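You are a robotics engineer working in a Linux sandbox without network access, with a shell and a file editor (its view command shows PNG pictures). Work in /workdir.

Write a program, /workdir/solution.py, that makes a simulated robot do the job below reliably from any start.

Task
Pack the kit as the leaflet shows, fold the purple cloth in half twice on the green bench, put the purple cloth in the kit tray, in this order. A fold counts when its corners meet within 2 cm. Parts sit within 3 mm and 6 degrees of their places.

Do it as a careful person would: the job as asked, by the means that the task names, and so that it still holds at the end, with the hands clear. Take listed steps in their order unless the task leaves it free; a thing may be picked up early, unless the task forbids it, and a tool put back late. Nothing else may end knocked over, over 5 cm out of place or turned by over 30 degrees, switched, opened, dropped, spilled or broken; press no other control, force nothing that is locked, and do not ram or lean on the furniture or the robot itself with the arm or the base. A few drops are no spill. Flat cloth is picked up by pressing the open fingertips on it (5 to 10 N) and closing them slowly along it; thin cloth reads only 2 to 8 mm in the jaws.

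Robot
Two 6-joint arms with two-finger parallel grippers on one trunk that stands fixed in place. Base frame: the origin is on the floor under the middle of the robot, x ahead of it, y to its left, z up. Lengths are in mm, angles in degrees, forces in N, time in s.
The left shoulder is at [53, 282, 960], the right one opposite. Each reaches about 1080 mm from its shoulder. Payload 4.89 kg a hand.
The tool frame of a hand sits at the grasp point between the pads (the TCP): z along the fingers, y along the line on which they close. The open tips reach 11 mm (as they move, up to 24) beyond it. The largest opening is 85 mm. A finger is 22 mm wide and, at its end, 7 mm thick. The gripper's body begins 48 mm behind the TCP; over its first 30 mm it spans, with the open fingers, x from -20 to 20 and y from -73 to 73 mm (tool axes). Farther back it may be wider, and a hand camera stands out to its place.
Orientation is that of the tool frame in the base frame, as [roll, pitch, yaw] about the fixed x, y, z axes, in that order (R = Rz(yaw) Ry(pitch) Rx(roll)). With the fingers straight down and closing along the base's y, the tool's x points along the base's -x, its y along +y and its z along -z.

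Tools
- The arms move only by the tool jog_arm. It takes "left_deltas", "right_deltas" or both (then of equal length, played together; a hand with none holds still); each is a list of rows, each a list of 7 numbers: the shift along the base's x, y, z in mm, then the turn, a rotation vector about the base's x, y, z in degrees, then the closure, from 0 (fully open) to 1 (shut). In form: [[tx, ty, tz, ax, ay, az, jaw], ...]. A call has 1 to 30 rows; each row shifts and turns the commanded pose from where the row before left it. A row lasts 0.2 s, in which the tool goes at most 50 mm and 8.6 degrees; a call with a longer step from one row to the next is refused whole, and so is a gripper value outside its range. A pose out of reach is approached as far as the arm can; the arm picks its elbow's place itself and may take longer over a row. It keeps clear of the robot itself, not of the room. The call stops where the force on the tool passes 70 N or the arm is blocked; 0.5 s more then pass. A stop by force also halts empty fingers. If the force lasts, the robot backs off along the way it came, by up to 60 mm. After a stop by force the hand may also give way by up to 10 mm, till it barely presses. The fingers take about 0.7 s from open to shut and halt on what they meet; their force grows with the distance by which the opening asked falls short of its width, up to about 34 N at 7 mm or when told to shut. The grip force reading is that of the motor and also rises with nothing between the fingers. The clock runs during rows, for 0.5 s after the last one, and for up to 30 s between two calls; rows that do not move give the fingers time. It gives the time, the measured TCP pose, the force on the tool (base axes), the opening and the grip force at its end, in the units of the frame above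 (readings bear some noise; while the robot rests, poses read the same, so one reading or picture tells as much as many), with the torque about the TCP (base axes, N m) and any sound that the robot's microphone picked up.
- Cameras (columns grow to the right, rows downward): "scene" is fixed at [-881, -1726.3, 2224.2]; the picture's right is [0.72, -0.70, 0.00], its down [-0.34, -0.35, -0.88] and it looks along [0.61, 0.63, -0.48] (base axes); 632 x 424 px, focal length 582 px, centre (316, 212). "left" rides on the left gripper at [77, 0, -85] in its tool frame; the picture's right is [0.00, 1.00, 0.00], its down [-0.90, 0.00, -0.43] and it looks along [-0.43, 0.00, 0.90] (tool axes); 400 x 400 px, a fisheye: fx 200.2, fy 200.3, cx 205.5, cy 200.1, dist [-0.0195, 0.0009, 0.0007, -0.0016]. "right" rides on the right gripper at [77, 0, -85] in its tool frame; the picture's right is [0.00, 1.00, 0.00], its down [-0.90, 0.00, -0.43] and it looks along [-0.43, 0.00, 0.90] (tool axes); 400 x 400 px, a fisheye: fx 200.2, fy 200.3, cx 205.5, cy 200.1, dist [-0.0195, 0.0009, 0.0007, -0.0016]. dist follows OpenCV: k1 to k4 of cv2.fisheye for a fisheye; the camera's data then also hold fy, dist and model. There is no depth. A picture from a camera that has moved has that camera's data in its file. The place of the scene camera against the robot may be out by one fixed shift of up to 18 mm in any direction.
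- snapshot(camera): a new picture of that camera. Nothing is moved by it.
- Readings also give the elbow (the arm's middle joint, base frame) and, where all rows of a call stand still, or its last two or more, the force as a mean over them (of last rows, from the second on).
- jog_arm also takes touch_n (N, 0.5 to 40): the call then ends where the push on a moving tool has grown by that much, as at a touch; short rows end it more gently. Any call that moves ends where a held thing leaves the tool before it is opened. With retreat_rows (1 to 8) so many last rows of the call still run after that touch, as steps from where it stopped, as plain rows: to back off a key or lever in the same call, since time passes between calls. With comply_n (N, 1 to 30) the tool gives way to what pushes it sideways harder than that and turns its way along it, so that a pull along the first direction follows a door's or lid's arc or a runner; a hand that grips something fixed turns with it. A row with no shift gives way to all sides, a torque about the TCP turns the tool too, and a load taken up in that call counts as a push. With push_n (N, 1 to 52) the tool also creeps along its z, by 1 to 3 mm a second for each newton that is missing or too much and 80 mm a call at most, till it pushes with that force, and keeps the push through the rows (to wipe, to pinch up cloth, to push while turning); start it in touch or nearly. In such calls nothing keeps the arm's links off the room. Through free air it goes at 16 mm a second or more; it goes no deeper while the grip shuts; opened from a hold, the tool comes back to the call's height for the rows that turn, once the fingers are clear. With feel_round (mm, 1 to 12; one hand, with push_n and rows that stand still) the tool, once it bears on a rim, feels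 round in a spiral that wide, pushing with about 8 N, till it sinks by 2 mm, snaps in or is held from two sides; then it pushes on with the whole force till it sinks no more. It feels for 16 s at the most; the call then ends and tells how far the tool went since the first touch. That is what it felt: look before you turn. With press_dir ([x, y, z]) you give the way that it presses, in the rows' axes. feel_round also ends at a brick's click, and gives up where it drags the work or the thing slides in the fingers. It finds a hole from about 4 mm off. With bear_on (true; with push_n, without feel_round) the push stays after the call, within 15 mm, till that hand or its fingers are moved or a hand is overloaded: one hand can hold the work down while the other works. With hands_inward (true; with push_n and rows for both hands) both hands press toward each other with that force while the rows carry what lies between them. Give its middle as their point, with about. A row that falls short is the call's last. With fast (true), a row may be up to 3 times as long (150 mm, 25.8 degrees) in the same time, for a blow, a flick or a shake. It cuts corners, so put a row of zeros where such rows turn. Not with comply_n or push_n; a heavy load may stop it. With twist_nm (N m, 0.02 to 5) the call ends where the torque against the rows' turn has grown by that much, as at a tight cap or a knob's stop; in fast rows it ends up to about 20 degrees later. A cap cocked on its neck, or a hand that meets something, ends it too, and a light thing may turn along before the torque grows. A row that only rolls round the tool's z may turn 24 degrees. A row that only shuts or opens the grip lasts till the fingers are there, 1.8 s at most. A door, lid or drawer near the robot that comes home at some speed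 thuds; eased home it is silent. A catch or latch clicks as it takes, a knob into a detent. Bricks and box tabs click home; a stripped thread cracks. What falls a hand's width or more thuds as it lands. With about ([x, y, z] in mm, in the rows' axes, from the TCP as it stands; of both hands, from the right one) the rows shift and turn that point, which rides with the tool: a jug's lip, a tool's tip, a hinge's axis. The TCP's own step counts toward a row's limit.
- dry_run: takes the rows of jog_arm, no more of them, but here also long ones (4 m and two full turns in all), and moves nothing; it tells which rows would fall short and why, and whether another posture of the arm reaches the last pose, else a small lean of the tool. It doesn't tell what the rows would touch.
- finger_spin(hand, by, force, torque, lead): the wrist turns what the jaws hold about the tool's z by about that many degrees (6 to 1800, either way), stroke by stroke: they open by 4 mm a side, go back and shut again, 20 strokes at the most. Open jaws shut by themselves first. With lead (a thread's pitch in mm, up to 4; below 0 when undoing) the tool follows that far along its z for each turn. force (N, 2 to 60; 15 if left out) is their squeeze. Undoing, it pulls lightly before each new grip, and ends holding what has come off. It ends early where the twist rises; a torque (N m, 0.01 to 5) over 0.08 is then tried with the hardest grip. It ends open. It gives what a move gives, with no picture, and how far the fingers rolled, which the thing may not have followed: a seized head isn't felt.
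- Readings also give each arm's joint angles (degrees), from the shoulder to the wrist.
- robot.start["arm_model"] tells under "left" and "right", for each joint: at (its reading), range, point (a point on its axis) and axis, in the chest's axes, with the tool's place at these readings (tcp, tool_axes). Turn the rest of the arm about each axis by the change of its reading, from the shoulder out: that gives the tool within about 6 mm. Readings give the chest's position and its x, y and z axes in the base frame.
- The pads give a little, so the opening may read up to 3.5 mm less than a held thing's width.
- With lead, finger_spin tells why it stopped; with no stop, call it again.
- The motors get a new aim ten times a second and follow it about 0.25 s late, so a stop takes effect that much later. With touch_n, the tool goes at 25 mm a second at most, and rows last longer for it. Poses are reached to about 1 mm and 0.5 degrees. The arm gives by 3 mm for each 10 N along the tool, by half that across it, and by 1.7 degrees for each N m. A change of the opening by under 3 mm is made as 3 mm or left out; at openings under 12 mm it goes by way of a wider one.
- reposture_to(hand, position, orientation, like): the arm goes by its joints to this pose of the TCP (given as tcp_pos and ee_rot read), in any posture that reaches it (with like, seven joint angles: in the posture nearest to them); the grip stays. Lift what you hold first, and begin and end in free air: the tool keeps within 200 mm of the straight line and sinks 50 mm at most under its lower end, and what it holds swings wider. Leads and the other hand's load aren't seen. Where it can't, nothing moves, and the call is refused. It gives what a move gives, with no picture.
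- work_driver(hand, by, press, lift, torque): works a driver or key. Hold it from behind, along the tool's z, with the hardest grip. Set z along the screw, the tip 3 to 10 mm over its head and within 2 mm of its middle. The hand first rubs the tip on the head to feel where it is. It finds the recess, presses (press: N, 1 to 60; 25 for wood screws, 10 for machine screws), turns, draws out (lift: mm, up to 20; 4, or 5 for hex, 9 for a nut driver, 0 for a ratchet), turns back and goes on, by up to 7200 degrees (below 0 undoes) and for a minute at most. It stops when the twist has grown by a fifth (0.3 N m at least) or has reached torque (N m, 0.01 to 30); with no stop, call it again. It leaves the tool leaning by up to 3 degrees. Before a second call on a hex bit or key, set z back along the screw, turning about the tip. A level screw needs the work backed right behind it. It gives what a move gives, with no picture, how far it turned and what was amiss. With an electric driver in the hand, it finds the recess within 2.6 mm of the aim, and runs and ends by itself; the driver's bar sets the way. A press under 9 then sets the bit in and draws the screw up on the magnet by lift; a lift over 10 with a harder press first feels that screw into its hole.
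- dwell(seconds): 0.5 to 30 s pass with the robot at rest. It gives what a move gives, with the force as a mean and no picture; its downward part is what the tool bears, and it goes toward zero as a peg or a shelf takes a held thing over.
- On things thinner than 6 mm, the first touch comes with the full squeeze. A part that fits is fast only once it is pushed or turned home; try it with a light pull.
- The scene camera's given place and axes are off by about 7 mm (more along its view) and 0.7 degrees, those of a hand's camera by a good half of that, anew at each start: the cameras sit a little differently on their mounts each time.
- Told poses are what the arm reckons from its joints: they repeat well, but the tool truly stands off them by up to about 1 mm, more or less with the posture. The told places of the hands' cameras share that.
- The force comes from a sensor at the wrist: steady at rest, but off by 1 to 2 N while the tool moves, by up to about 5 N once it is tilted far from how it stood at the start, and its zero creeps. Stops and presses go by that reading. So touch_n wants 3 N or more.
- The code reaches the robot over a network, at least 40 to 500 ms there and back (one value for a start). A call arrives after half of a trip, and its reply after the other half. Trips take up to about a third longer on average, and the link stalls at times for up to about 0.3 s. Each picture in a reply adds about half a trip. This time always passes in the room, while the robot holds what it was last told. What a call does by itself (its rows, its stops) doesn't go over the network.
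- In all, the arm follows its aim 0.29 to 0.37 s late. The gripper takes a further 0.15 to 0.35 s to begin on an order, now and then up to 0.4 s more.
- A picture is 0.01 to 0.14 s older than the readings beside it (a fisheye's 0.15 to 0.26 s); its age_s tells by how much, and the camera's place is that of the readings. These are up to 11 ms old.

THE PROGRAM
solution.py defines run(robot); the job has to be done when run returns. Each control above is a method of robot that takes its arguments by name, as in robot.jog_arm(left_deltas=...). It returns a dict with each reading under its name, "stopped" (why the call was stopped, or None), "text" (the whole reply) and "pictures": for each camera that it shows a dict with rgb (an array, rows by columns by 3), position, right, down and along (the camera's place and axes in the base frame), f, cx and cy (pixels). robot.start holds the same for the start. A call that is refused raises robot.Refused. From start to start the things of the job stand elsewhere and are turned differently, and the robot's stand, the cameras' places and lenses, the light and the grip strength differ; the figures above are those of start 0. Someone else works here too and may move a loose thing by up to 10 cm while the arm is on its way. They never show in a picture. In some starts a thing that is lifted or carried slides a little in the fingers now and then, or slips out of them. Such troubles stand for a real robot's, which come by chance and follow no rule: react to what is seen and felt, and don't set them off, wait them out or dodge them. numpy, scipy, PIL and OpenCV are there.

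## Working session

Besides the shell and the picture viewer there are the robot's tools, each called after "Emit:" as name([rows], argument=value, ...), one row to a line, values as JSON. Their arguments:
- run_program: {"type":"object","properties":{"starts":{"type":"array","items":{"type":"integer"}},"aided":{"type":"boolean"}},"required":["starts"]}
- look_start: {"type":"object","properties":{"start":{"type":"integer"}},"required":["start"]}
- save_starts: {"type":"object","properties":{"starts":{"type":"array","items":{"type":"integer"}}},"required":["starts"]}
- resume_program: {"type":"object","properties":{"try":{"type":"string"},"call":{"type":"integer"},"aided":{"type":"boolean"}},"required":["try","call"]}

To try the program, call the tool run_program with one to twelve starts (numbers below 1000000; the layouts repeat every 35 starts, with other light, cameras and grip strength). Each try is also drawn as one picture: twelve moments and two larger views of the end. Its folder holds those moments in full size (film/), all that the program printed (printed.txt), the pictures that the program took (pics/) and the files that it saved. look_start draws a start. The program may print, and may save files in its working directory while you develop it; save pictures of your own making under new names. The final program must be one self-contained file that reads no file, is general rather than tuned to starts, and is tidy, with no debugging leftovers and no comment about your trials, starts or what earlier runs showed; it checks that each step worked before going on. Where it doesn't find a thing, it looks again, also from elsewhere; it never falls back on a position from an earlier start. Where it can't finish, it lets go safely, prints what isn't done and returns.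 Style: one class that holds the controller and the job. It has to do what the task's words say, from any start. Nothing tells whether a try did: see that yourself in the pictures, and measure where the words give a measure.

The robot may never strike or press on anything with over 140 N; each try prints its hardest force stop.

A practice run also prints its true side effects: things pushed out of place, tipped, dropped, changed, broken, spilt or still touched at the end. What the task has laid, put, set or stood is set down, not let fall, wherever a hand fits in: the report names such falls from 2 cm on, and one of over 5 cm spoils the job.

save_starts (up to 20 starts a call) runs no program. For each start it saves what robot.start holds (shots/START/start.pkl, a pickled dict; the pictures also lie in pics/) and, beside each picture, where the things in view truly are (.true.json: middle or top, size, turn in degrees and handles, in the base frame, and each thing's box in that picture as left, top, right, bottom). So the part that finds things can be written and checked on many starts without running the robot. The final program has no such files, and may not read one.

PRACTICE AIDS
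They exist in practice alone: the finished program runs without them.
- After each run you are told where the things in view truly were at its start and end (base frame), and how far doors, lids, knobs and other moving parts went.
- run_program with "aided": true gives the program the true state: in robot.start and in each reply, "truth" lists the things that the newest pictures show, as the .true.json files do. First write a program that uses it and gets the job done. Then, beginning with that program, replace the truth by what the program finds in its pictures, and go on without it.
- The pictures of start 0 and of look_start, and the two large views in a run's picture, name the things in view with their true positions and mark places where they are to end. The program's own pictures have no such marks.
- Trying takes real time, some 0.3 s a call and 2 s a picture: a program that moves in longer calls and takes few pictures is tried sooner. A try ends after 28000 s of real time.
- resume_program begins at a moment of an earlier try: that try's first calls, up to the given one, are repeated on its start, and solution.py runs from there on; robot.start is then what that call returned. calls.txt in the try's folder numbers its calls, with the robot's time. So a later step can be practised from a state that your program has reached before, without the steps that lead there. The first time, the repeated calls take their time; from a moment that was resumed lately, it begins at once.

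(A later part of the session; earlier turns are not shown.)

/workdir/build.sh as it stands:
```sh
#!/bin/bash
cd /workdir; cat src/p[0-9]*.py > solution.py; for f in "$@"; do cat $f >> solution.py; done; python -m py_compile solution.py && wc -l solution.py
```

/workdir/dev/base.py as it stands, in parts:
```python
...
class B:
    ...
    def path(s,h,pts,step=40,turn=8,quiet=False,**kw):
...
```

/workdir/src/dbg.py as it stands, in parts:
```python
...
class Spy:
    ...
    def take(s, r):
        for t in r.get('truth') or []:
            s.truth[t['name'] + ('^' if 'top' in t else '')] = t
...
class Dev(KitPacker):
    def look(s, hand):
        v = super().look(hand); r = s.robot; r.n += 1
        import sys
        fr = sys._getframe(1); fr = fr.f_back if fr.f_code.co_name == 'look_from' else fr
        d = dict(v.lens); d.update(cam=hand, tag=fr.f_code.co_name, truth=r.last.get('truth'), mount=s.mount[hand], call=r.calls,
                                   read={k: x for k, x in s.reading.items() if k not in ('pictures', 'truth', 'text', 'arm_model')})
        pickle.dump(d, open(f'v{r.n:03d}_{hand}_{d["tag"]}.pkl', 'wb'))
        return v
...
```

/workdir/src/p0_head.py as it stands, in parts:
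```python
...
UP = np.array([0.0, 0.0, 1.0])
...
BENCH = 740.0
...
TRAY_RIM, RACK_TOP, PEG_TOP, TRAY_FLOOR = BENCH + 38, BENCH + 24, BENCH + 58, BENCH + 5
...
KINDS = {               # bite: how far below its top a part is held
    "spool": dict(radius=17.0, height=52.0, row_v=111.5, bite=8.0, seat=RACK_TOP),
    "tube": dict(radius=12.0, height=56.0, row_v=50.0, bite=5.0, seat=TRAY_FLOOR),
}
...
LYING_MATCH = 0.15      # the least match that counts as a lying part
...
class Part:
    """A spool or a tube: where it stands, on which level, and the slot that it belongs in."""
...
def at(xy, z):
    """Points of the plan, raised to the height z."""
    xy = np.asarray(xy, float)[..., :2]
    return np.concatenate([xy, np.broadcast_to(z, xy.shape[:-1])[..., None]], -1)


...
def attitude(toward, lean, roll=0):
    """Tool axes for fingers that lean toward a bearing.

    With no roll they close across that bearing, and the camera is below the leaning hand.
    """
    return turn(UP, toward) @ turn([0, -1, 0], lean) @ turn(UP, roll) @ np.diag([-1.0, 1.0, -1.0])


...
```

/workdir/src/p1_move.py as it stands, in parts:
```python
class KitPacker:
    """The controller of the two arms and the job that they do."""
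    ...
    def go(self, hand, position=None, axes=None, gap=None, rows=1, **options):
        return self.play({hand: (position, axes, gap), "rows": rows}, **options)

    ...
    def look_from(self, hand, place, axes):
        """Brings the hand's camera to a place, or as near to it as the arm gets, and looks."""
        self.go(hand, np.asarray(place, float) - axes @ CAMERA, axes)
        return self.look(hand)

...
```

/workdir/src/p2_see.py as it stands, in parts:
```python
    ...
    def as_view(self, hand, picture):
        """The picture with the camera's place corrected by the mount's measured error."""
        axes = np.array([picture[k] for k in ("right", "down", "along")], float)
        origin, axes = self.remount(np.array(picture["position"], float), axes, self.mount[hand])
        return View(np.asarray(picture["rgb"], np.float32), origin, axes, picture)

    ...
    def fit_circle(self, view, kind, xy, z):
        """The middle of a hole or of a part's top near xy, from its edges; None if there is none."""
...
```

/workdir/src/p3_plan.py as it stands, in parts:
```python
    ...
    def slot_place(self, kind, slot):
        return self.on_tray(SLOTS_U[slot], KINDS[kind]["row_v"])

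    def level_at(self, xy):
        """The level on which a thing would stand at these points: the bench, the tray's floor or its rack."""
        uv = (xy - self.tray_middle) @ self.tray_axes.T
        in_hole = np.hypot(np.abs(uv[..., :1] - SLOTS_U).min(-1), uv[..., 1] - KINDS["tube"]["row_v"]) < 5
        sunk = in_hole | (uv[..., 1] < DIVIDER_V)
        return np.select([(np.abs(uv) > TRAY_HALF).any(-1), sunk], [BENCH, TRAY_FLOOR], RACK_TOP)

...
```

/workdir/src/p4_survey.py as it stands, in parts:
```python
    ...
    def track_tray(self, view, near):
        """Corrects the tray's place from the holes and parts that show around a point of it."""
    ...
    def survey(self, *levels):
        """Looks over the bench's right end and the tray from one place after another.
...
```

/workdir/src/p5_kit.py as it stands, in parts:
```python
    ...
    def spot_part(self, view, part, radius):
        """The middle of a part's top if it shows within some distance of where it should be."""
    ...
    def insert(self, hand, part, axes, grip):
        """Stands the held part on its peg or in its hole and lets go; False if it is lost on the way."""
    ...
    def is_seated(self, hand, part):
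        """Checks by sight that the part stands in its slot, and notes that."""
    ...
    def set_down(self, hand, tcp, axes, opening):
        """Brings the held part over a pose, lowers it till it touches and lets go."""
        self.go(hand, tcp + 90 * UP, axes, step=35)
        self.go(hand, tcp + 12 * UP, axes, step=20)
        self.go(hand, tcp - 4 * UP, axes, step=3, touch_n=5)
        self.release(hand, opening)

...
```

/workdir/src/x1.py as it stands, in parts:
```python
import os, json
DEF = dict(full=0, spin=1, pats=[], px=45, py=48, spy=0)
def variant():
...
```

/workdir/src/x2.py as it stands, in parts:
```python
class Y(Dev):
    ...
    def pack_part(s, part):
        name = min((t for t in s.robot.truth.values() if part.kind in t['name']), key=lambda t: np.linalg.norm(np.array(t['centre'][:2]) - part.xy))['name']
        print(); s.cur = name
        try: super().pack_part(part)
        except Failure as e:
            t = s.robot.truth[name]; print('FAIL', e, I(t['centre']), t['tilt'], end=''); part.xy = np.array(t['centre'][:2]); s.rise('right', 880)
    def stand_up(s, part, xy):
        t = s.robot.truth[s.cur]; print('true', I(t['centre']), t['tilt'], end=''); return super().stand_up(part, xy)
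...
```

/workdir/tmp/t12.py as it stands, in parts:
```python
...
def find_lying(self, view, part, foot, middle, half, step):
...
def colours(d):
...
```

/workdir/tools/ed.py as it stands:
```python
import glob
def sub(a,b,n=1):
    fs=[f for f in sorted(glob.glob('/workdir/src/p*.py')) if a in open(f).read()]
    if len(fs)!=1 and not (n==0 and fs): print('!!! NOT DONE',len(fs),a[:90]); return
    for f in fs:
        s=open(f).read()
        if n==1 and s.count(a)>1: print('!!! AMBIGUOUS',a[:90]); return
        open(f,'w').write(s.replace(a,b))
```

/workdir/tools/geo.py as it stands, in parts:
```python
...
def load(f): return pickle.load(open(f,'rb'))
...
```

Emit:
run_program(starts=[2,38,55], aided=true)

```text
start 2: the program ran to its end; ended at 1673 s after 1089 calls; force stops 2, the hardest at 90 N; side effects: none; picture: runs/065_start2/film.png
truly, at the start (base frame, mm): kit tray middle [779.0, 111.0, 769.0], turned -90.0 degrees; short black spool middle [657.0, -135.0, 766.0], turned 152.0 degrees; short red spool middle [830.0, -135.0, 766.0], turned 54.0 degrees; short teal spool middle [713.0, -239.0, 766.0], turned 142.0 degrees; short purple spool middle [772.0, -304.0, 766.0], turned 49.0 degrees; short white spool middle [888.0, -219.0, 766.0], turned -55.0 degrees; yellow bead tube middle [823.0, -55.0, 768.0], turned -22.0 degrees; pink bead tube middle [740.0, -141.0, 768.0], turned -60.0 degrees; blue bead tube middle [841.0, -277.0, 768.0], turned 10.0 degrees; orange bead tube middle [790.0, -188.0, 768.0], turned 4.0 degrees; green bead tube middle [869.0, -40.0, 768.0], turned 72.0 degrees; purple cloth middle [847.0, 415.0, 741.0], its own corners [[726.0, 568.0, 741.0], [695.0, 310.0, 741.0], [956.0, 272.0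, 741.0], [988.0, 529.0, 741.0]], 100% lying open; green bench top [875.0, 310.0, 740.0], turned -90.0 degrees; kit tray top [720.0, 111.0, 745.0], turned -90.0 degrees
truly, at the end (base frame, mm): kit tray middle [775.0, 116.0, 769.0], turned -90.0 degrees; short black spool middle [887.0, 200.0, 790.0], turned 127.0 degrees; short red spool middle [887.0, 157.0, 790.0], turned 68.0 degrees; short teal spool middle [887.0, 116.0, 790.0], turned 167.0 degrees; short purple spool middle [839.0, -265.0, 757.0], turned -177.0 degrees; short white spool middle [870.0, -70.0, 757.0], turned -107.0 degrees; yellow bead tube middle [826.0, 200.0, 773.0], turned 18.0 degrees; pink bead tube middle [713.0, -71.0, 752.0], turned -126.0 degrees; blue bead tube middle [778.0, -307.0, 768.0], turned 101.0 degrees; orange bead tube middle [825.0, 73.0, 773.0], turned 4.0 degrees; green bead tube middle [824.0, 32.0, 773.0], turned -4.0 degrees; purple cloth middle [847.0, 415.0, 741.0], its own corners [[726.0, 568.0, 741.0], [695.0, 310.0, 741.0], [956.0, 272.0, 741.0], [988.0, 529.0, 741.0]], 100% lying open; green bench top [875.0, 310.0, 740.0], turned -90.0 degrees; kit tray top [716.0, 116.0, 745.0], turned -90.0 degrees

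s0
s1 #87 down [0, 0, 30] [0.4 0.6] 
s2
s3
s4 DROP AGAIN 32 true [866, -76, 757] 90 #198 righting [21, 885, 69, 76, 44, 714, -240, 0] true [866, -76, 757] 90true [866, -76, 757] 90FAIL a spool is lost [866, -76, 757] 90
t0 DROP AGAIN 50 true [805, -31, 752] 90 #278 righting [50, 805, -34, 292, 34, 714, -240, 0]  #287 STOP row 4 (right hand): the force on the tool passed   #294 righting [43, 717, -246, 228, 34, 658, -135, 1] [ 658. -135.] 
t1 DROP AGAIN 70 [716. -94.] AGAIN 81 [715. -94.] AGAIN 92 [715. -94.] AGAIN 103 [716. -94.] AGAIN 114 [725. -81.] AGAIN 119 [716. -94.] FAIL a tube does not go into its place [713, -71, 752] 90
t2 DROP AGAIN 131 [752. -52.] AGAIN 136 [751. -53.] AGAIN 141 [751. -53.] AGAIN 146 [751. -53.] AGAIN 151 true [745, -37, 752] 90 #668 righting [56, 745, -38, 152, 34, 772, -305, 0]  #685 righting [56, 772, -304, 228, 34, 772, -305, 1] [ 772. -305.] AGAIN 165 true [794, -261, 752] 90 #739 righting [56, 794, -261, 68, 34, 772, -305, 1] [ 772. -305.] FAIL a tube does not go into its place [771, -304, 768] 0
t3 DROP AGAIN 180 true [879, -299, 752] 90 #809 righting [53, 882, -301, 4, 34, 714, -240, 0]  #818 STOP row 4 (right hand): the force on the tool passed   #825 righting [34, 719, -252, 232, 34, 840, -277, 1]    #833 heard thud
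[ 840. -277.] AGAIN 194 true [761, -157, 752] 90 #879 righting [53, 762, -159, 148, 34, 714, -240, 1] [ 714. -240.] 
t4 DROP AGAIN 213 true [877, -38, 752] 90 #974 righting [34, 877, -40, 352, 66, 714, -240, 0]  #991 righting [38, 713, -240, 232, 34, 840, -277, 1] [ 840. -277.]  #1026 down [0, 0, -3] [1.5 1. ]  #1030 seated [6, -4] AGAIN 230 [818.  24.]  #1082 down [0, 0, 18] [-0.6 -1.2] DONE

start 38: the program ran to its end; ended at 1229 s after 835 calls; force stops 0; side effects: none; picture: runs/065_start38/film.png
truly, at the start (base frame, mm): kit tray middle [780.0, 107.0, 769.0], turned -92.0 degrees; short black spool middle [815.0, -190.0, 766.0], turned 113.0 degrees; short red spool middle [784.0, -66.0, 766.0], turned 127.0 degrees; short teal spool middle [698.0, -227.0, 766.0], turned -17.0 degrees; short purple spool middle [847.0, -83.0, 766.0], turned 129.0 degrees; short white spool middle [766.0, -130.0, 766.0], turned -72.0 degrees; yellow bead tube middle [904.0, -166.0, 768.0], turned 63.0 degrees; pink bead tube middle [843.0, -263.0, 768.0], turned -50.0 degrees; blue bead tube middle [669.0, -52.0, 768.0], turned 122.0 degrees; orange bead tube middle [636.0, -245.0, 768.0], turned -24.0 degrees; green bead tube middle [847.0, -136.0, 768.0], turned 96.0 degrees; purple cloth middle [833.0, 392.0, 741.0], its own corners [[661.0, 483.0, 741.0], [736.0, 234.0, 741.0], [990.0, 305.0, 741.0], [916.0, 553.0, 741.0]], 100% lying open; green bench top [875.0, 310.0, 740.0], turned -90.0 degrees; kit tray top [721.0, 109.0, 745.0], turned -92.0 degrees
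truly, at the end (base frame, mm): kit tray middle [781.0, 104.0, 769.0], turned -93.0 degrees; short black spool middle [898.0, 182.0, 790.0], turned 71.0 degrees; short red spool middle [797.0, 7.0, 798.0], turned 129.0 degrees; short teal spool middle [892.0, 98.0, 790.0], turned -84.0 degrees; short purple spool middle [890.0, 56.0, 790.0], turned 123.0 degrees; short white spool middle [887.0, 15.0, 790.0], turned -53.0 degrees; yellow bead tube middle [808.0, -113.0, 752.0], turned -93.0 degrees; pink bead tube middle [833.0, 144.0, 773.0], turned 10.0 degrees; blue bead tube middle [831.0, 102.0, 773.0], turned 19.0 degrees; orange bead tube middle [828.0, 59.0, 773.0], turned -80.0 degrees; green bead tube middle [826.0, 18.0, 773.0], turned 177.0 degrees; purple cloth middle [833.0, 392.0, 741.0], its own corners [[661.0, 483.0, 741.0], [736.0, 234.0, 741.0], [990.0, 305.0, 741.0], [916.0, 553.0, 741.0]], 100% lying open; green bench top [875.0, 310.0, 740.0], turned -90.0 degrees; kit tray top [722.0, 108.0, 745.0], turned -93.0 degrees

s0
s1 DROP AGAIN 20 true [798, 14, 798] 0true [798, 14, 798] 0true [798, 14, 798] 0 #128 righting [17, 798, 1, 336] true [798, 14, 798] 0FAIL a spool is lost [798, 14, 798] 0
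s2
s3
s4
t0 DROP AGAIN 50 [799. -93.] AGAIN 58 [801. -93.] AGAIN 66 [799. -93.] AGAIN 74 [800. -94.] AGAIN 82 [801. -72.] AGAIN 92 [800. -94.] FAIL a tube does not go into its place [809, -53, 752] 90
t1   #391 heard thud
 DROP AGAIN 102 true [809, -134, 752] 90 #432 righting [55, 809, -134, 112, 66, 842, -263, 0]  #449 righting [55, 840, -262, 228, 34, 698, -227, 1] [ 698. -227.] 
t2 DROP AGAIN 122 true [689, -55, 752] 90 #545 righting [52, 690, -57, 292, 34, 698, -227, 1] [ 698. -227.]  #580 down [0, 0, 10] [ 0.3 -0.9] 
t3 DROP AGAIN 141 true [792, -18, 752] 90 #641 righting [43, 791, -21, 356, 66, 698, -227, 0]  #658 righting [54, 688, -219, 232, 34, 698, -227, 1] [ 698. -227.]  #693 down [1, -1, 10] [ 1.  -0.5]  #694 felt [2, -4, 9]  #698 seated [4, 1] AGAIN 158 [828.  59.] 
t4#787 REACH  #794 down [0, 0, 19] [0.6 0.6]  #799 seated None AGAIN 178 [822.  21.] FAIL no hand can bring a tube to its place [826, 18, 773] 0DONE

start 55: the program ran to its end; ended at 1246 s after 850 calls; force stops 0; side effects: none; picture: runs/065_start55/film.png
truly, at the start (base frame, mm): kit tray middle [825.0, 70.0, 769.0], turned -91.0 degrees; short black spool middle [710.0, -315.0, 766.0], turned 35.0 degrees; short red spool middle [814.0, -112.0, 766.0], turned -44.0 degrees; short teal spool middle [678.0, -157.0, 766.0], turned -165.0 degrees; short purple spool middle [779.0, -211.0, 766.0], turned -49.0 degrees; short white spool middle [872.0, -230.0, 766.0], turned -119.0 degrees; yellow bead tube middle [887.0, -120.0, 768.0], turned -57.0 degrees; pink bead tube middle [744.0, -129.0, 768.0], turned -166.0 degrees; blue bead tube middle [943.0, -235.0, 768.0], turned 140.0 degrees; orange bead tube middle [767.0, -354.0, 768.0], turned 151.0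 degrees; green bead tube middle [953.0, -111.0, 768.0], turned 50.0 degrees; purple cloth middle [847.0, 385.0, 741.0], its own corners [[736.0, 545.0, 741.0], [689.0, 289.0, 741.0], [947.0, 236.0, 741.0], [995.0, 491.0, 741.0]], 100% lying open; green bench top [925.0, 260.0, 740.0], turned -90.0 degrees; kit tray top [766.0, 71.0, 745.0], turned -91.0 degrees
truly, at the end (base frame, mm): kit tray middle [779.0, 46.0, 769.0], turned -90.0 degrees; short black spool middle [891.0, 130.0, 790.0], turned 51.0 degrees; short red spool middle [890.0, 88.0, 790.0], turned -55.0 degrees; short teal spool middle [890.0, 45.0, 790.0], turned -146.0 degrees; short purple spool middle [890.0, 4.0, 790.0], turned -29.0 degrees; short white spool middle [890.0, -38.0, 790.0], turned -98.0 degrees; yellow bead tube middle [829.0, 130.0, 773.0], turned -176.0 degrees; pink bead tube middle [828.0, 88.0, 773.0], turned -179.0 degrees; blue bead tube middle [829.0, 46.0, 773.0], turned 164.0 degrees; orange bead tube middle [827.0, -198.0, 752.0], turned 85.0 degrees; green bead tube middle [829.0, -38.0, 773.0], turned 35.0 degrees; purple cloth middle [847.0, 385.0, 741.0], its own corners [[736.0, 545.0, 741.0], [689.0, 289.0, 741.0], [947.0, 236.0, 741.0], [995.0, 491.0, 741.0]], 100% lying open; green bench top [925.0, 260.0, 740.0], turned -90.0 degrees; kit tray top [720.0, 46.0, 745.0], turned -90.0 degrees

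s0 #54 STOP row 4 (right hand): the held thing left the tool;  DROP AGAIN 16 [ 710. -316.] 
s1 #114 down [1, -1, 33] [-0.7 -2.8]  #115 felt [2, 5, 2]  #119 seated None AGAIN 26 [891.  87.] 
s2
s3
s4
t0 DROP AGAIN 55 true [844, -4, 776] 89 #303 righting [40, 845, -6, 356, 34, 779, -211, 0]  #320 righting [54, 781, -209, 232, 34, 710, -315, 1] [ 710. -315.] 
t1   #375 heard thud
 DROP AGAIN 75 true [758, 27, 757] 90 #416 righting [51, 758, 25, 108, 34, 678, -158, 1] [ 678. -158.] 
t2   #471 heard thud
 DROP AGAIN 94 true [847, -202, 752] 90 #512 righting [55, 846, -204, 204, 34, 710, -315, 1] [ 710. -315.] 
t3 DROP AGAIN 113 [ 819. -192.] AGAIN 123 [ 818. -192.] AGAIN 133 [ 819. -192.] AGAIN 143 [ 818. -192.] AGAIN 153 [ 819. -192.] AGAIN 163 [ 819. -191.] FAIL a tube does not go into its place [827, -198, 752] 90
t4   #769 heard thud, thud
 DROP AGAIN 175 true [890, -142, 752] 90 #810 righting [33, 888, -145, 284, 34, 710, -315, 1] [ 710. -315.] DONE
```

```bash
cd /workdir; python - <<'E'
import pickle,glob,numpy as np
def show(d,lo,hi,names):
    for f in sorted(glob.glob(d+'/v*.pkl')):
        n=int(f.split('/v')[1][:3])
        if lo<=n<=hi:
            p=pickle.load(open(f,'rb')); print(f.split('/')[-1][:-4],p['call'],[(t['name'][:11],t['centre'],t.get('tilt')) for t in p['truth'] if any(k in t['name'] for k in names) and 'centre' in t and 'top' not in t], p['read']['right_finger_gap'])
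show('runs/065_start55',13,33,['tray','red'])
print()
show('runs/065_start2',161,166,['blue','purple sp'])
E
sed -n '50,58p;108,120p' runs/065_start55/calls.txt | cut -c1-220
```

```text
v013_right_read_leaflet 40 [('kit tray', [776.0, 40.0, 769.0], 0), ('short red s', [814.0, -112.0, 766.0], 0)] 85.1
v014_right_take 44 [('kit tray', [776.0, 40.0, 769.0], 0), ('short red s', [814.0, -112.0, 766.0], 0)] 60.3
v015_right_take 47 [('kit tray', [776.0, 40.0, 769.0], 0), ('short red s', [814.0, -112.0, 766.0], 0)] 40.0
v016_right_insert 61 [('kit tray', [776.0, 40.0, 769.0], 0), ('short red s', [814.0, -112.0, 766.0], 0)] 0.0
v017_right_survey 65 [('kit tray', [776.0, 40.0, 769.0], 0), ('short red s', [814.0, -112.0, 766.0], 0)] 85.1
v018_right_survey 68 [('kit tray', [776.0, 40.0, 769.0], 0), ('short red s', [814.0, -112.0, 766.0], 0)] 85.1
v019_right_take 71 [('kit tray', [776.0, 40.0, 769.0], 0), ('short red s', [814.0, -112.0, 766.0], 0)] 60.3
v020_right_take 74 [('kit tray', [776.0, 40.0, 769.0], 0), ('short red s', [814.0, -112.0, 766.0], 0)] 40.3
v021_right_insert 84 [('kit tray', [776.0, 40.0, 769.0], 0), ('short red s', [814.0, -112.0, 766.0], 0)] 33.3
v022_right_is_seated 93 [('kit tray', [776.0, 41.0, 769.0], 0), ('short red s', [814.0, -112.0, 766.0], 0)] 40.3
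v023_right_take 96 [('kit tray', [776.0, 41.0, 769.0], 0), ('short red s', [814.0, -112.0, 766.0], 0)] 60.7
v024_right_take 99 [('kit tray', [776.0, 41.0, 769.0], 0), ('short red s', [814.0, -112.0, 766.0], 0)] 40.3
v025_right_insert 109 [('kit tray', [776.0, 41.0, 769.0], 0), ('short red s', [820.0, -3.0, 850.0], 4)] 33.3
v026_right_is_seated 119 [('kit tray', [778.0, 45.0, 769.0], 0), ('short red s', [891.0, 87.0, 790.0], 0)] 40.3
v027_right_survey 123 [('kit tray', [778.0, 45.0, 769.0], 0), ('short red s', [891.0, 87.0, 790.0], 0)] 85.1
v028_right_survey 126 [('kit tray', [778.0, 45.0, 769.0], 0), ('short red s', [891.0, 87.0, 790.0], 0)] 85.1
v029_right_survey 129 [('kit tray', [778.0, 45.0, 769.0], 0), ('short red s', [891.0, 87.0, 790.0], 0)] 85.1
v030_right_survey 132 [('kit tray', [778.0, 45.0, 769.0], 0), ('short red s', [891.0, 87.0, 790.0], 0)] 85.1
v031_right_survey 135 [('kit tray', [778.0, 45.0, 769.0], 0), ('short red s', [891.0, 87.0, 790.0], 0)] 85.1
v032_right_survey 138 [('kit tray', [778.0, 45.0, 769.0], 0), ('short red s', [891.0, 87.0, 790.0], 0)] 85.1
v033_right_survey 141 [('kit tray', [778.0, 45.0, 769.0], 0), ('short red s', [891.0, 87.0, 790.0], 0)] 85.1

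v161_right_survey 662 [('short purpl', [715.0, -245.0, 766.0], 0), ('blue bead t', [745.0, -37.0, 752.0], 90)] 85.2
v162_right_survey 665 [('short purpl', [715.0, -245.0, 766.0], 0), ('blue bead t', [745.0, -37.0, 752.0], 90)] 85.2
v163_right_stand_up 668 [('short purpl', [715.0, -245.0, 766.0], 0), ('blue bead t', [745.0, -37.0, 752.0], 90)] 85.2
v164_right_stand_up 685 [('short purpl', [715.0, -245.0, 766.0], 0), ('blue bead t', [772.0, -304.0, 752.0], 90)] 85.2
v165_right_take 702 [('short purpl', [715.0, -245.0, 766.0], 0), ('blue bead t', [794.0, -261.0, 752.0], 90)] 49.1
v166_right_survey 706 [('short purpl', [715.0, -245.0, 766.0], 0), ('blue bead t', [794.0, -261.0, 752.0], 90)] 85.2
50 65.9 s jog_arm
51 67.1 s jog_arm
52 68.2 s jog_arm
53 69.6 s jog_arm
54 71.1 s jog_arm
55 72.0 s jog_arm
56 74.7 s jog_arm
57 76.5 s jog_arm
58 79.3 s jog_arm
108 147.6 s dwell
109 147.7 s snapshot
110 150.3 s jog_arm
111 151.5 s jog_arm
112 152.6 s jog_arm
113 153.8 s jog_arm
114 155.4 s jog_arm
115 174.4 s jog_arm
116 176.6 s jog_arm
117 177.9 s jog_arm
118 179.0 s dwell
119 179.1 s snapshot
120 180.7 s jog_arm
```

```bash
cd /workdir; PYTHONPATH=tools python - <<'E'
from ed import sub
sub('''strength = np.clip(tint @ own / (own @ own), 0.3, 1.3)      # shade and gloss make a colour paler''','''strength = np.clip((tint @ own + 0.1) / (own @ own + 0.1), 0.3, 1.3)        # shade and gloss pale a colour''')
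sub('''            if found:
                return
        matches''','''            if found:
                self.stand_up(part, part.xy)        # seen at a slant, a lying tube's cap can pass for its top
                return
        matches''')
sub('''            if match < LYING_MATCH:
                return False''','''            if match < LYING_MATCH or any(other is not part and np.linalg.norm(other.xy - xy) < other.radius + 6
                                          for other in self.parts):
                return False''')
sub('''        self.go(hand, tcp + 90 * UP, axes, step=35)
        self.go(hand, tcp + 12 * UP, axes, step=20)
        self.go(hand, tcp - 4 * UP, axes, step=3, touch_n=5)
''','''        self.go(hand, tcp + 90 * UP, axes, step=35)
        self.go(hand, tcp - 4 * UP, axes, step=4, touch_n=5)
''')
sub('''        placed = Part(part.kind, part.colour, self.slot_place(part.kind, part.slot), KINDS[part.kind]["seat"])
        xy = self.fit_circle(self.look(hand), part.kind, placed.xy, placed.top)
''','''        self.track_tray(self.look(hand), self.slot_place(part.kind, part.slot))
        placed = Part(part.kind, part.colour, self.slot_place(part.kind, part.slot), KINDS[part.kind]["seat"])
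        xy = self.fit_circle(self.view, part.kind, placed.xy, placed.top)
''')
sub('''        for _ in range(6):
            hand, plan''','''        for _ in range(8):
            hand, plan''')
E
./build.sh src/dbg.py src/x2.py; cat > tmp/t18.py <<'E'
import sys; sys.path[:0]=['/workdir/tmp']
from t12 import *
out={}
for d in sorted(glob.glob('/workdir/runs/06[245]_*')):
  cs=colours(d)
  for f in sorted(glob.glob(d+'/v*survey.pkl')+glob.glob(d+'/v*stand_up.pkl')+glob.glob(d+'/v*pack_part.pkl')):
    p=pickle.load(open(f,'rb')); k=KitPacker.__new__(KitPacker); k.mount={'right':p['mount']}; v=None
    for t in p['truth']:
        if t['name'] in cs and np.linalg.norm(np.array(t['centre'][:2])-p['position'][:2])<22:
            key=(d[-6:],t['name'],tuple(t['centre']))
            if key in out: continue
            v=v or k.as_view('right',p); part=cs[t['name']]; foot=740 if t['tilt']<45 else round(t['centre'][2]-part.radius)
            b=k.find_lying(v,part,foot,60); out[key]=(t['tilt'],t['name'],b[0],b[1] is not None and np.linalg.norm(b[1]-t['centre'][:2]))
for up in (0,1):
  for n in sorted({o[1] for o in out.values()}):
    r=[f'{o[2]:.2f}'+('' if o[3]<6 or up else '!') for o in out.values() if o[1]==n and (o[0]<45)==up]
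    if r: print('up' if up else 'lying',n,*r)
E
python tmp/t18.py
```

```text
1563 solution.py
lying blue bead tube 0.55 0.55 0.55 0.51 0.54
lying green bead tube 0.33 0.37
lying orange bead tube 0.53 0.51 0.53 0.42 0.53
lying pink bead tube 0.54 0.54 0.55 0.49
lying short red spool 0.41
lying short white spool 0.20
lying yellow bead tube 0.53 0.34 0.49 0.52 0.39 0.53
up blue bead tube 0.19
up short black spool 0.10 0.13
up short purple spool -0.04 -0.03 0.01 -0.23 -inf
up short red spool 0.02 -0.00 0.09
up short teal spool -0.00 0.06 0.07
```

```bash
cd /workdir; PYTHONPATH=tools python - <<'E'
from ed import sub
sub('''            if found:
                self.stand_up(part, part.xy)        # seen at a slant, a lying tube's cap can pass for its top
                return
        matches = sorted((self.find_lying(view, part, TRAY_FLOOR, 170) for view in views), key=lambda m: -m[0])
        if not any(match > LYING_MATCH and self.stand_up(part, xy) for match, xy, _ in matches[:4]):
''','''            if found:       # seen at a slant, a lying tube's cap can pass for a standing one's
                views.append(self.look_down_at(part.xy))
                if self.spot_part(self.view, part, 6) is not None:
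                    return
                break
        matches = sorted((self.find_lying(view, part, TRAY_FLOOR, 170) for view in views), key=lambda m: -m[0])
        if not (any(match > LYING_MATCH and self.stand_up(part, xy) for match, xy, _ in matches[:5]) or found):
''')
sub('''        views = []
        for view, parts in self.survey(BENCH, TRAY_FLOOR, RACK_TOP):
            views.append(view)
            found = False
''','''        views, found = [], False
        for view, parts in self.survey(BENCH, TRAY_FLOOR, RACK_TOP):
            views.append(view)
''')
sub('''            view = self.look_from("right", at(xy, BENCH + 220), attitude(50, 25, 180))
            foot = float(self.level_at(xy))
            match, xy, way = self.find_lying(view, part, foot, 60)
''','''            foot = float(self.level_at(xy))
            match, xy, way = self.find_lying(self.look_down_at(xy), part, foot, 60)
''')
sub('''    def find_again(self, part):''','''    def look_down_at(self, xy):
        return self.look_from("right", at(xy, BENCH + 220), attitude(50, 25, 180))

    def find_again(self, part):''')
E
./build.sh src/dbg.py src/x2.py
```

```text
1566 solution.py
```

Emit:
run_program(starts=[1,31,19,8], aided=true)

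```text
start 1: the program ran to its end; ended at 1525 s after 954 calls; force stops 0; side effects: none; picture: runs/066_start1/film.png
truly, at the start (base frame, mm): kit tray middle [843.0, 102.0, 769.0], turned -89.0 degrees; short black spool middle [767.0, -217.0, 766.0], turned 97.0 degrees; short red spool middle [715.0, -76.0, 766.0], turned 35.0 degrees; short teal spool middle [851.0, -225.0, 766.0], turned 170.0 degrees; short purple spool middle [852.0, -59.0, 766.0], turned -93.0 degrees; short white spool middle [896.0, -139.0, 766.0], turned 13.0 degrees; yellow bead tube middle [943.0, -86.0, 768.0], turned 76.0 degrees; pink bead tube middle [680.0, -253.0, 768.0], turned -59.0 degrees; blue bead tube middle [693.0, -130.0, 768.0], turned -16.0 degrees; orange bead tube middle [941.0, -188.0, 768.0], turned -2.0 degrees; green bead tube middle [706.0, -196.0, 768.0], turned -98.0 degrees; purple cloth middle [845.0, 407.0, 741.0], its own corners [[691.0, 527.0, 741.0], [721.0, 269.0, 742.0], [984.0, 294.0, 741.0], [955.0, 551.0, 741.0]], 100% lying open; green bench top [925.0, 310.0, 740.0], turned -90.0 degrees; kit tray top [784.0, 101.0, 745.0], turned -89.0 degrees
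truly, at the end (base frame, mm): kit tray middle [843.0, 106.0, 769.0], turned -90.0 degrees; short black spool middle [955.0, 190.0, 790.0], turned 57.0 degrees; short red spool middle [955.0, 148.0, 790.0], turned 19.0 degrees; short teal spool middle [955.0, 106.0, 790.0], turned 169.0 degrees; short purple spool middle [955.0, 64.0, 790.0], turned -64.0 degrees; short white spool middle [955.0, 22.0, 790.0], turned 62.0 degrees; yellow bead tube middle [894.0, 191.0, 773.0], turned 97.0 degrees; pink bead tube middle [893.0, 148.0, 773.0], turned 162.0 degrees; blue bead tube middle [894.0, 107.0, 773.0], turned 140.0 degrees; orange bead tube middle [893.0, 65.0, 773.0], turned -107.0 degrees; green bead tube middle [893.0, 23.0, 773.0], turned -143.0 degrees; purple cloth middle [845.0, 407.0, 741.0], its own corners [[691.0, 527.0, 741.0], [721.0, 269.0, 742.0], [984.0, 294.0, 741.0], [955.0, 551.0, 741.0]], 100% lying open; green bench top [925.0, 310.0, 740.0], turned -90.0 degrees; kit tray top [784.0, 106.0, 745.0], turned -90.0 degrees

s0
s1
s2
s3 #151 down [0, 0, 7] [ 0.3 -1. ] 
s4
t0 DROP AGAIN 40 [903.   9.] 
t1 DROP AGAIN 51 true [666, -143, 752] 90 #296 righting [54, 667, -142, 188, 34, 682, -255, 1]  #308 righting [54, 702, -146, 184, 66, 852, -225, 0]  #324 righting [55, 847, -224, 232, 34, 852, -225, 1]  #331 STOP row 10 (right hand): the held thing left the tool    #331 heard thud
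[ 852. -225.] AGAIN 66 true [834, -161, 752] 90 #369 righting [55, 834, -162, 344, 34, 852, -225, 0]  #385 righting [55, 851, -222, 228, 34, 852, -225, 1] [ 852. -225.]  #419 down [0, -1, 17] [ 0.5 -0.9] 
t2AGAIN 81 true [698, -83, 752] 90 #462 righting [55, 698, -84, 128, 34, 716, -75, 1]  #468 STOP row 4 (right hand): the held thing left the tool; [716. -75.] AGAIN 93 true [726, -115, 752] 90 #516 righting [55, 726, -115, 124, 34, 768, -217, 1] [ 768. -217.]    #544 heard thud
 DROP AGAIN 108 true [773, -52, 752] 90 #567 righting [53, 772, -53, 160, 34, 852, -225, 0]  #583 righting [54, 854, -225, 232, 34, 696, -132, 1]  #590 STOP row 10 (right hand): the held thing left the tool [ 696. -132.] AGAIN 116 true [885, -207, 752] 90 #637 righting [55, 886, -208, 352, 34, 852, -225, 0]  #653 righting [54, 852, -222, 232, 34, 696, -132, 1] [ 696. -132.]  #687 down [0, 0, 18] [-0.2  0.9] 
t3 DROP AGAIN 136 true [922, -42, 752] 90 #749 righting [51, 922, -42, 8, 34, 716, -75, 0]  #765 righting [52, 716, -73, 228, 34, 768, -217, 1] [ 768. -217.] 
t4 DROP AGAIN 156 true [778, -192, 752] 90 #860 righting [37, 777, -193, 324, 34, 785, 107, 1]  #867 STOP row 5 (right hand): the held thing left the tool;    #867 heard thud, thud
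[785. 107.] AGAIN 169 true [860, -215, 752] 90 #914 righting [35, 858, -215, 164, 34, 682, -255, 1] [ 682. -255.] DONE

start 31: the program ran to its end; ended at 1356 s after 847 calls; force stops 0; side effects: none; picture: runs/066_start31/film.png
truly, at the start (base frame, mm): kit tray middle [815.0, 64.0, 769.0], turned 85.0 degrees; short black spool middle [781.0, -122.0, 766.0], turned 81.0 degrees; short red spool middle [871.0, -189.0, 766.0], turned -40.0 degrees; short teal spool middle [752.0, -213.0, 766.0], turned 163.0 degrees; short purple spool middle [761.0, -299.0, 766.0], turned -76.0 degrees; short white spool middle [894.0, -336.0, 766.0], turned 95.0 degrees; yellow bead tube middle [958.0, -102.0, 768.0], turned 110.0 degrees; pink bead tube middle [828.0, -313.0, 768.0], turned 161.0 degrees; blue bead tube middle [953.0, -168.0, 768.0], turned -77.0 degrees; orange bead tube middle [863.0, -132.0, 768.0], turned -77.0 degrees; green bead tube middle [726.0, -102.0, 768.0], turned -80.0 degrees; purple cloth middle [816.0, 399.0, 741.0], its own corners [[676.0, 536.0, 741.0], [677.0, 276.0, 741.0], [941.0, 271.0, 741.0], [941.0, 530.0, 741.0]], 100% lying open; green bench top [925.0, 260.0, 740.0], turned -90.0 degrees; kit tray top [874.0, 59.0, 745.0], turned 85.0 degrees
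truly, at the end (base frame, mm): kit tray middle [817.0, 66.0, 769.0], turned 85.0 degrees; short black spool middle [698.0, -7.0, 790.0], turned 75.0 degrees; short red spool middle [701.0, 35.0, 790.0], turned -9.0 degrees; short teal spool middle [706.0, 77.0, 790.0], turned 178.0 degrees; short purple spool middle [709.0, 119.0, 790.0], turned -56.0 degrees; short white spool middle [713.0, 160.0, 790.0], turned 74.0 degrees; yellow bead tube middle [759.0, -12.0, 773.0], turned 105.0 degrees; pink bead tube middle [763.0, 29.0, 773.0], turned 79.0 degrees; blue bead tube middle [767.0, 71.0, 773.0], turned -119.0 degrees; orange bead tube middle [770.0, 112.0, 773.0], turned -58.0 degrees; green bead tube middle [774.0, 155.0, 773.0], turned -83.0 degrees; purple cloth middle [816.0, 399.0, 741.0], its own corners [[676.0, 536.0, 741.0], [677.0, 276.0, 741.0], [941.0, 271.0, 741.0], [941.0, 530.0, 741.0]], 100% lying open; green bench top [925.0, 260.0, 740.0], turned -90.0 degrees; kit tray top [875.0, 61.0, 745.0], turned 85.0 degrees

s4
s3
s2 #109 down [1, 0, 31] [ 1.  -0.7] 
s1 DROP AGAIN 27 [ 836. -171.] 
s0
t4 DROP AGAIN 41 true [837, 63, 757] 90 #250 righting [42, 837, 61, 4, 34, 753, -214, 0]  #266 righting [36, 753, -215, 228, 34, 761, -300, 1]  #272 STOP row 4 (right hand): the held thing left the tool;    #272 heard thud
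[ 761. -300.] AGAIN 55 true [765, -204, 752] 90 #320 righting [37, 765, -203, 224, 34, 761, -300, 1] [ 761. -300.]  #354 down [0, 0, 17] [-0.  -0.3] 
t3 DROP AGAIN 74 [827.   4.] 
t2 DROP AGAIN 85 true [927, -118, 752] 90 #475 righting [49, 927, -120, 328, 66, 753, -214, 0]  #491 righting [55, 755, -214, 228, 34, 761, -300, 1] [ 761. -300.] 
t1   #545 heard thud
 DROP AGAIN 105 true [885, -204, 752] 90 #589 righting [53, 885, -205, 32, 34, 894, -336, 0]  #605 righting [54, 894, -339, 232, 34, 761, -300, 1] [ 761. -300.] 
t0 DROP AGAIN 126 true [794, -128, 752] 90 #700 righting [52, 794, -129, 264, 34, 761, -300, 1] [ 761. -300.]  #727 STOP row 7 (right hand): the held thing left the tool;    #727 heard thud
AGAIN 141 true [771, -89, 752] 90 #746 righting [50, 771, -90, 120, 34, 894, -336, 0]  #762 righting [51, 885, -328, 228, 34, 761, -300, 1]  #769 STOP row 9 (right hand): the held thing left the tool;    #769 heard thud
[ 761. -300.] AGAIN 148 true [834, -231, 752] 90 #807 righting [54, 835, -234, 172, 34, 761, -300, 1] [ 761. -300.] DONE

start 19: the program ran to its end; ended at 1212 s after 760 calls; force stops 0; side effects: none; picture: runs/066_start19/film.png
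truly, at the start (base frame, mm): kit tray middle [794.0, 153.0, 769.0], turned -89.0 degrees; short black spool middle [906.0, -82.0, 766.0], turned -172.0 degrees; short red spool middle [666.0, -83.0, 766.0], turned 117.0 degrees; short teal spool middle [812.0, -11.0, 766.0], turned -9.0 degrees; short purple spool middle [735.0, -158.0, 766.0], turned 8.0 degrees; short white spool middle [835.0, -136.0, 766.0], turned 156.0 degrees; yellow bead tube middle [717.0, -101.0, 768.0], turned 90.0 degrees; pink bead tube middle [649.0, -212.0, 768.0], turned -147.0 degrees; blue bead tube middle [745.0, -23.0, 768.0], turned -159.0 degrees; orange bead tube middle [877.0, -223.0, 768.0], turned 124.0 degrees; green bead tube middle [896.0, -8.0, 768.0], turned -170.0 degrees; purple cloth middle [820.0, 468.0, 741.0], its own corners [[729.0, 640.0, 741.0], [651.0, 392.0, 741.0], [900.0, 307.0, 741.0], [979.0, 555.0, 741.0]], 100% lying open; green bench top [875.0, 360.0, 740.0], turned -90.0 degrees; kit tray top [735.0, 152.0, 745.0], turned -89.0 degrees
truly, at the end (base frame, mm): kit tray middle [795.0, 156.0, 769.0], turned -89.0 degrees; short black spool middle [905.0, 243.0, 790.0], turned -165.0 degrees; short red spool middle [906.0, 201.0, 790.0], turned 108.0 degrees; short teal spool middle [906.0, 159.0, 790.0], turned -39.0 degrees; short purple spool middle [907.0, 116.0, 790.0], turned -17.0 degrees; short white spool middle [908.0, 74.0, 790.0], turned -178.0 degrees; yellow bead tube middle [842.0, 240.0, 773.0], turned 104.0 degrees; pink bead tube middle [844.0, 199.0, 773.0], turned -135.0 degrees; blue bead tube middle [845.0, 158.0, 773.0], turned -148.0 degrees; orange bead tube middle [846.0, 116.0, 773.0], turned 9.0 degrees; green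 bead tube middle [847.0, 74.0, 773.0], turned 155.0 degrees; purple cloth middle [820.0, 468.0, 741.0], its own corners [[729.0, 640.0, 741.0], [651.0, 392.0, 741.0], [900.0, 307.0, 741.0], [979.0, 555.0, 741.0]], 100% lying open; green bench top [875.0, 360.0, 740.0], turned -90.0 degrees; kit tray top [736.0, 154.0, 745.0], turned -89.0 degrees

s0
s1 #79 STOP row 4 (right hand): the held thing left the tool;  DROP AGAIN 20 [677. -83.] 
s2
s3
s4
t0 DROP AGAIN 42 [799. 165.] 
t1 DROP AGAIN 61 true [718, -164, 752] 90 #332 righting [55, 719, -166, 336, 34, 736, 154, 1]  #339 STOP row 5 (right hand): the held thing left the tool; [736. 154.] AGAIN 74 true [861, -192, 752] 90 #377 righting [55, 863, -193, 156, 34, 652, -212, 1] [ 652. -212.]  #411 down [-1, 0, 19] [-0.3 -0.8] 
t2 DROP AGAIN 90 [797.  80.]  #470 down [0, -1, 18] [ 0.7 -1.4] 
t3   #490 heard thud
 DROP AGAIN 101 true [860, 9, 752] 90 #531 righting [51, 860, 8, 16, 34, 668, -83, 0]  #547 righting [51, 656, -75, 228, 34, 652, -212, 1] [ 652. -212.]  #581 down [-1, 0, 17] [-0.3 -0.4] 
t4 DROP AGAIN 121 true [702, 16, 752] 90 #637 righting [43, 703, 14, 24, 66, 668, -83, 0]  #653 righting [37, 670, -82, 228, 34, 652, -212, 1]  #665 righting [35, 744, -94, 132, 34, 668, -83, 1]  #671 STOP row 4 (right hand): the held thing left the tool; [668. -83.] AGAIN 135 true [756, -126, 752] 90 #719 righting [36, 756, -127, 112, 34, 668, -83, 1] [668. -83.]  #753 down [-1, 0, 18] [-0.3 -0.1] DONE

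start 8: the program ran to its end; ended at 1279 s after 758 calls; force stops 1, the hardest at 70 N; side effects: kit tube yellow on the floor; picture: runs/066_start8/film.png
truly, at the start (base frame, mm): kit tray middle [781.0, 61.0, 769.0], turned -91.0 degrees; short black spool middle [764.0, -240.0, 766.0], turned 116.0 degrees; short red spool middle [798.0, -104.0, 766.0], turned 16.0 degrees; short teal spool middle [669.0, -225.0, 766.0], turned 117.0 degrees; short purple spool middle [672.0, -334.0, 766.0], turned 88.0 degrees; short white spool middle [890.0, -168.0, 766.0], turned -74.0 degrees; yellow bead tube middle [719.0, -325.0, 768.0], turned 85.0 degrees; pink bead tube middle [872.0, -106.0, 768.0], turned -141.0 degrees; blue bead tube middle [799.0, -158.0, 768.0], turned -10.0 degrees; orange bead tube middle [688.0, -98.0, 768.0], turned -77.0 degrees; green bead tube middle [789.0, -343.0, 768.0], turned 167.0 degrees; purple cloth middle [849.0, 367.0, 741.0], its own corners [[759.0, 540.0, 741.0], [679.0, 293.0, 741.0], [928.0, 205.0, 741.0], [1009.0, 452.0, 741.0]], 100% lying open; green bench top [875.0, 260.0, 740.0], turned -90.0 degrees; kit tray top [722.0, 62.0, 745.0], turned -91.0 degrees
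truly, at the end (base frame, mm): kit tray middle [780.0, 65.0, 769.0], turned -92.0 degrees; short black spool middle [894.0, 147.0, 790.0], turned 115.0 degrees; short red spool middle [893.0, 104.0, 790.0], turned 4.0 degrees; short teal spool middle [892.0, 62.0, 790.0], turned 104.0 degrees; short purple spool middle [891.0, 21.0, 790.0], turned 153.0 degrees; short white spool middle [889.0, -21.0, 790.0], turned -54.0 degrees; pink bead tube middle [832.0, 106.0, 773.0], turned -62.0 degrees; blue bead tube middle [829.0, 65.0, 773.0], turned -14.0 degrees; orange bead tube middle [829.0, 22.0, 773.0], turned 127.0 degrees; green bead tube middle [828.0, -19.0, 773.0], turned 78.0 degrees; purple cloth middle [849.0, 367.0, 741.0], its own corners [[759.0, 540.0, 741.0], [679.0, 293.0, 741.0], [928.0, 205.0, 741.0], [1009.0, 452.0, 741.0]], 100% lying open; green bench top [875.0, 260.0, 740.0], turned -90.0 degrees; kit tray top [721.0, 67.0, 745.0], turned -92.0 degrees

s0
s1 #85 STOP row 4 (right hand): the held thing left the tool; AGAIN 22 [ 799. -105.]  #119 down [0, 0, 30] [-0.1 -0.3] 
s2 DROP AGAIN 32 [776. -87.] 
s3
s4
t0   #245 heard thud, thud, thud
 DROP AGAIN 50 true [527, -920, 12] 90true [527, -920, 12] 90true [527, -920, 12] 90 #289 STOP row 7 (right hand): the force on the tool passed  FAIL a tube is lost [527, -920, 12] 90
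t1 DROP AGAIN 67 true [699, 59, 757] 90 #348 righting [51, 698, 57, 220, 34, 672, -334, 1] [ 672. -334.] 
t2 DROP AGAIN 86 true [790, -106, 752] 90 #442 righting [49, 790, -106, 276, 34, 672, -334, 1] [ 672. -334.]  #476 down [-1, -1, 19] [ 0.9 -1.5] 
t3 DROP AGAIN 105 true [760, -107, 752] 90 #537 righting [51, 759, -107, 296, 34, 672, -334, 1] [ 672. -334.] 
t4 #590 STOP row 5 (right hand): the held thing left the tool;  DROP AGAIN 124 true [718, -206, 752] 90 #633 righting [35, 717, -206, 136, 34, 672, -334, 1] [ 672. -334.]  #660 STOP row 8 (right hand): the held thing left the tool;  #661 STOP row 1 (right hand): the held thing left the tool; AGAIN 139 true [890, -223, 752] 90 #701 righting [33, 888, -224, 24, 34, 798, -160, 0]  #717 righting [35, 802, -167, 228, 34, 672, -334, 1] [ 672. -334.]  #751 down [0, 0, 18] [-0.2 -0.4] DONE
```

```bash
cd /workdir; grep -o -H -E "#[0-9]+ STOP[^;]*left the tool" runs/0[0-5]*/printed.txt runs/06[0-2]*/printed.txt | grep -v "left hand" | cut -c6-70 | head -40; grep -c AGAIN runs/0[0-5]*/printed.txt runs/06[01]*/printed.txt | grep -v ":0"; python - <<'E'
import pickle,glob,numpy as np
for f in sorted(glob.glob('runs/066_start8/v06[0-5]*.pkl')):
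    p=pickle.load(open(f,'rb')); print(f.split('/')[-1][:-4],p['call'],np.round(p['position']),p['read']['right_tcp_pos'],p['read']['right_contact_force'])
E
ls runs/063_start7[57]/pics | wc -l; for s in 73 74 75 76 77 78; do grep -c snapshot runs/063_start$s/calls.txt; done
```

```text
024_start19/printed.txt:#242 STOP stopped in row 6 (right hand): 
051_start19/printed.txt:#187 STOP row 10 (right hand): it sank an
062_start8/printed.txt:#90 STOP row 4 (right hand): the held thin
runs/024_start19/printed.txt:1
runs/051_start13/printed.txt:1
runs/051_start19/printed.txt:1
runs/051_start2/printed.txt:1
v060_right_survey 279 [ 740.   61. 1010.] [718.9, 36.1, 900.7] [-0.7, 0.4, 0.0]
v061_right_survey 282 [ 799.    5. 1009.] [773.7, -16.7, 900.5] [-0.9, -0.1, 0.0]
v062_right_look_down_at 285 [923. 103. 960.] [900.9, 77.9, 850.4] [-1.2, 0.0, 0.0]
v063_right_look_down_at 288 [911.  79. 958.] [889.2, 53.5, 849.6] [-1.0, 0.4, 0.6]
v064_right_look_down_at 291 [1006. -112.  964.] [985.2, -136.7, 855.1] [-7.1, -0.3, 3.2]
v065_right_take 295 [874. -97. 975.] [868.7, -109.3, 861.5] [-1.5, 1.4, -0.3]
319
71
71
75
71
77
73
```

```bash
cd /workdir; PYTHONPATH=tools python - <<'E'
from ed import sub
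sub('''        return self.look_from("right", at(xy, BENCH + 220), attitude(50, 25, 180))''','''        place = min(xy[0], self.leaflet_foot - 50), xy[1], BENCH + 220
        return self.look_from("right", place, attitude(50, 25, 180))''')
sub('''self.find_lying(self.look_down_at(xy), part, foot, 60)''','''self.find_lying(self.look_down_at(xy), part, foot, 65)''')
sub('''            self.go("right", tcp, axes, step=5, touch_n=8)
''','''            self.go("right", tcp - 2 * UP, axes, step=4, touch_n=6)
''')
sub('''                if (self.take(hand, part, take, grip) and self.insert(hand, part, put, grip)
                        and self.is_seated(hand, part)):
                    return
''','''                try:
                    if (self.take(hand, part, take, grip) and self.insert(hand, part, put, grip)
                            and self.is_seated(hand, part)):
                        return
                except Failure:
                    self.set_down(hand, at(part.xy, part.top) - take @ grip, take, part.opening)
                    raise
''')
E
sed -i 's/^DEF = dict(full=0/DEF = dict(full=1/' src/x1.py; ./build.sh src/dbg.py src/x1.py; ls tmp/q
```

```text
1617 solution.py
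```

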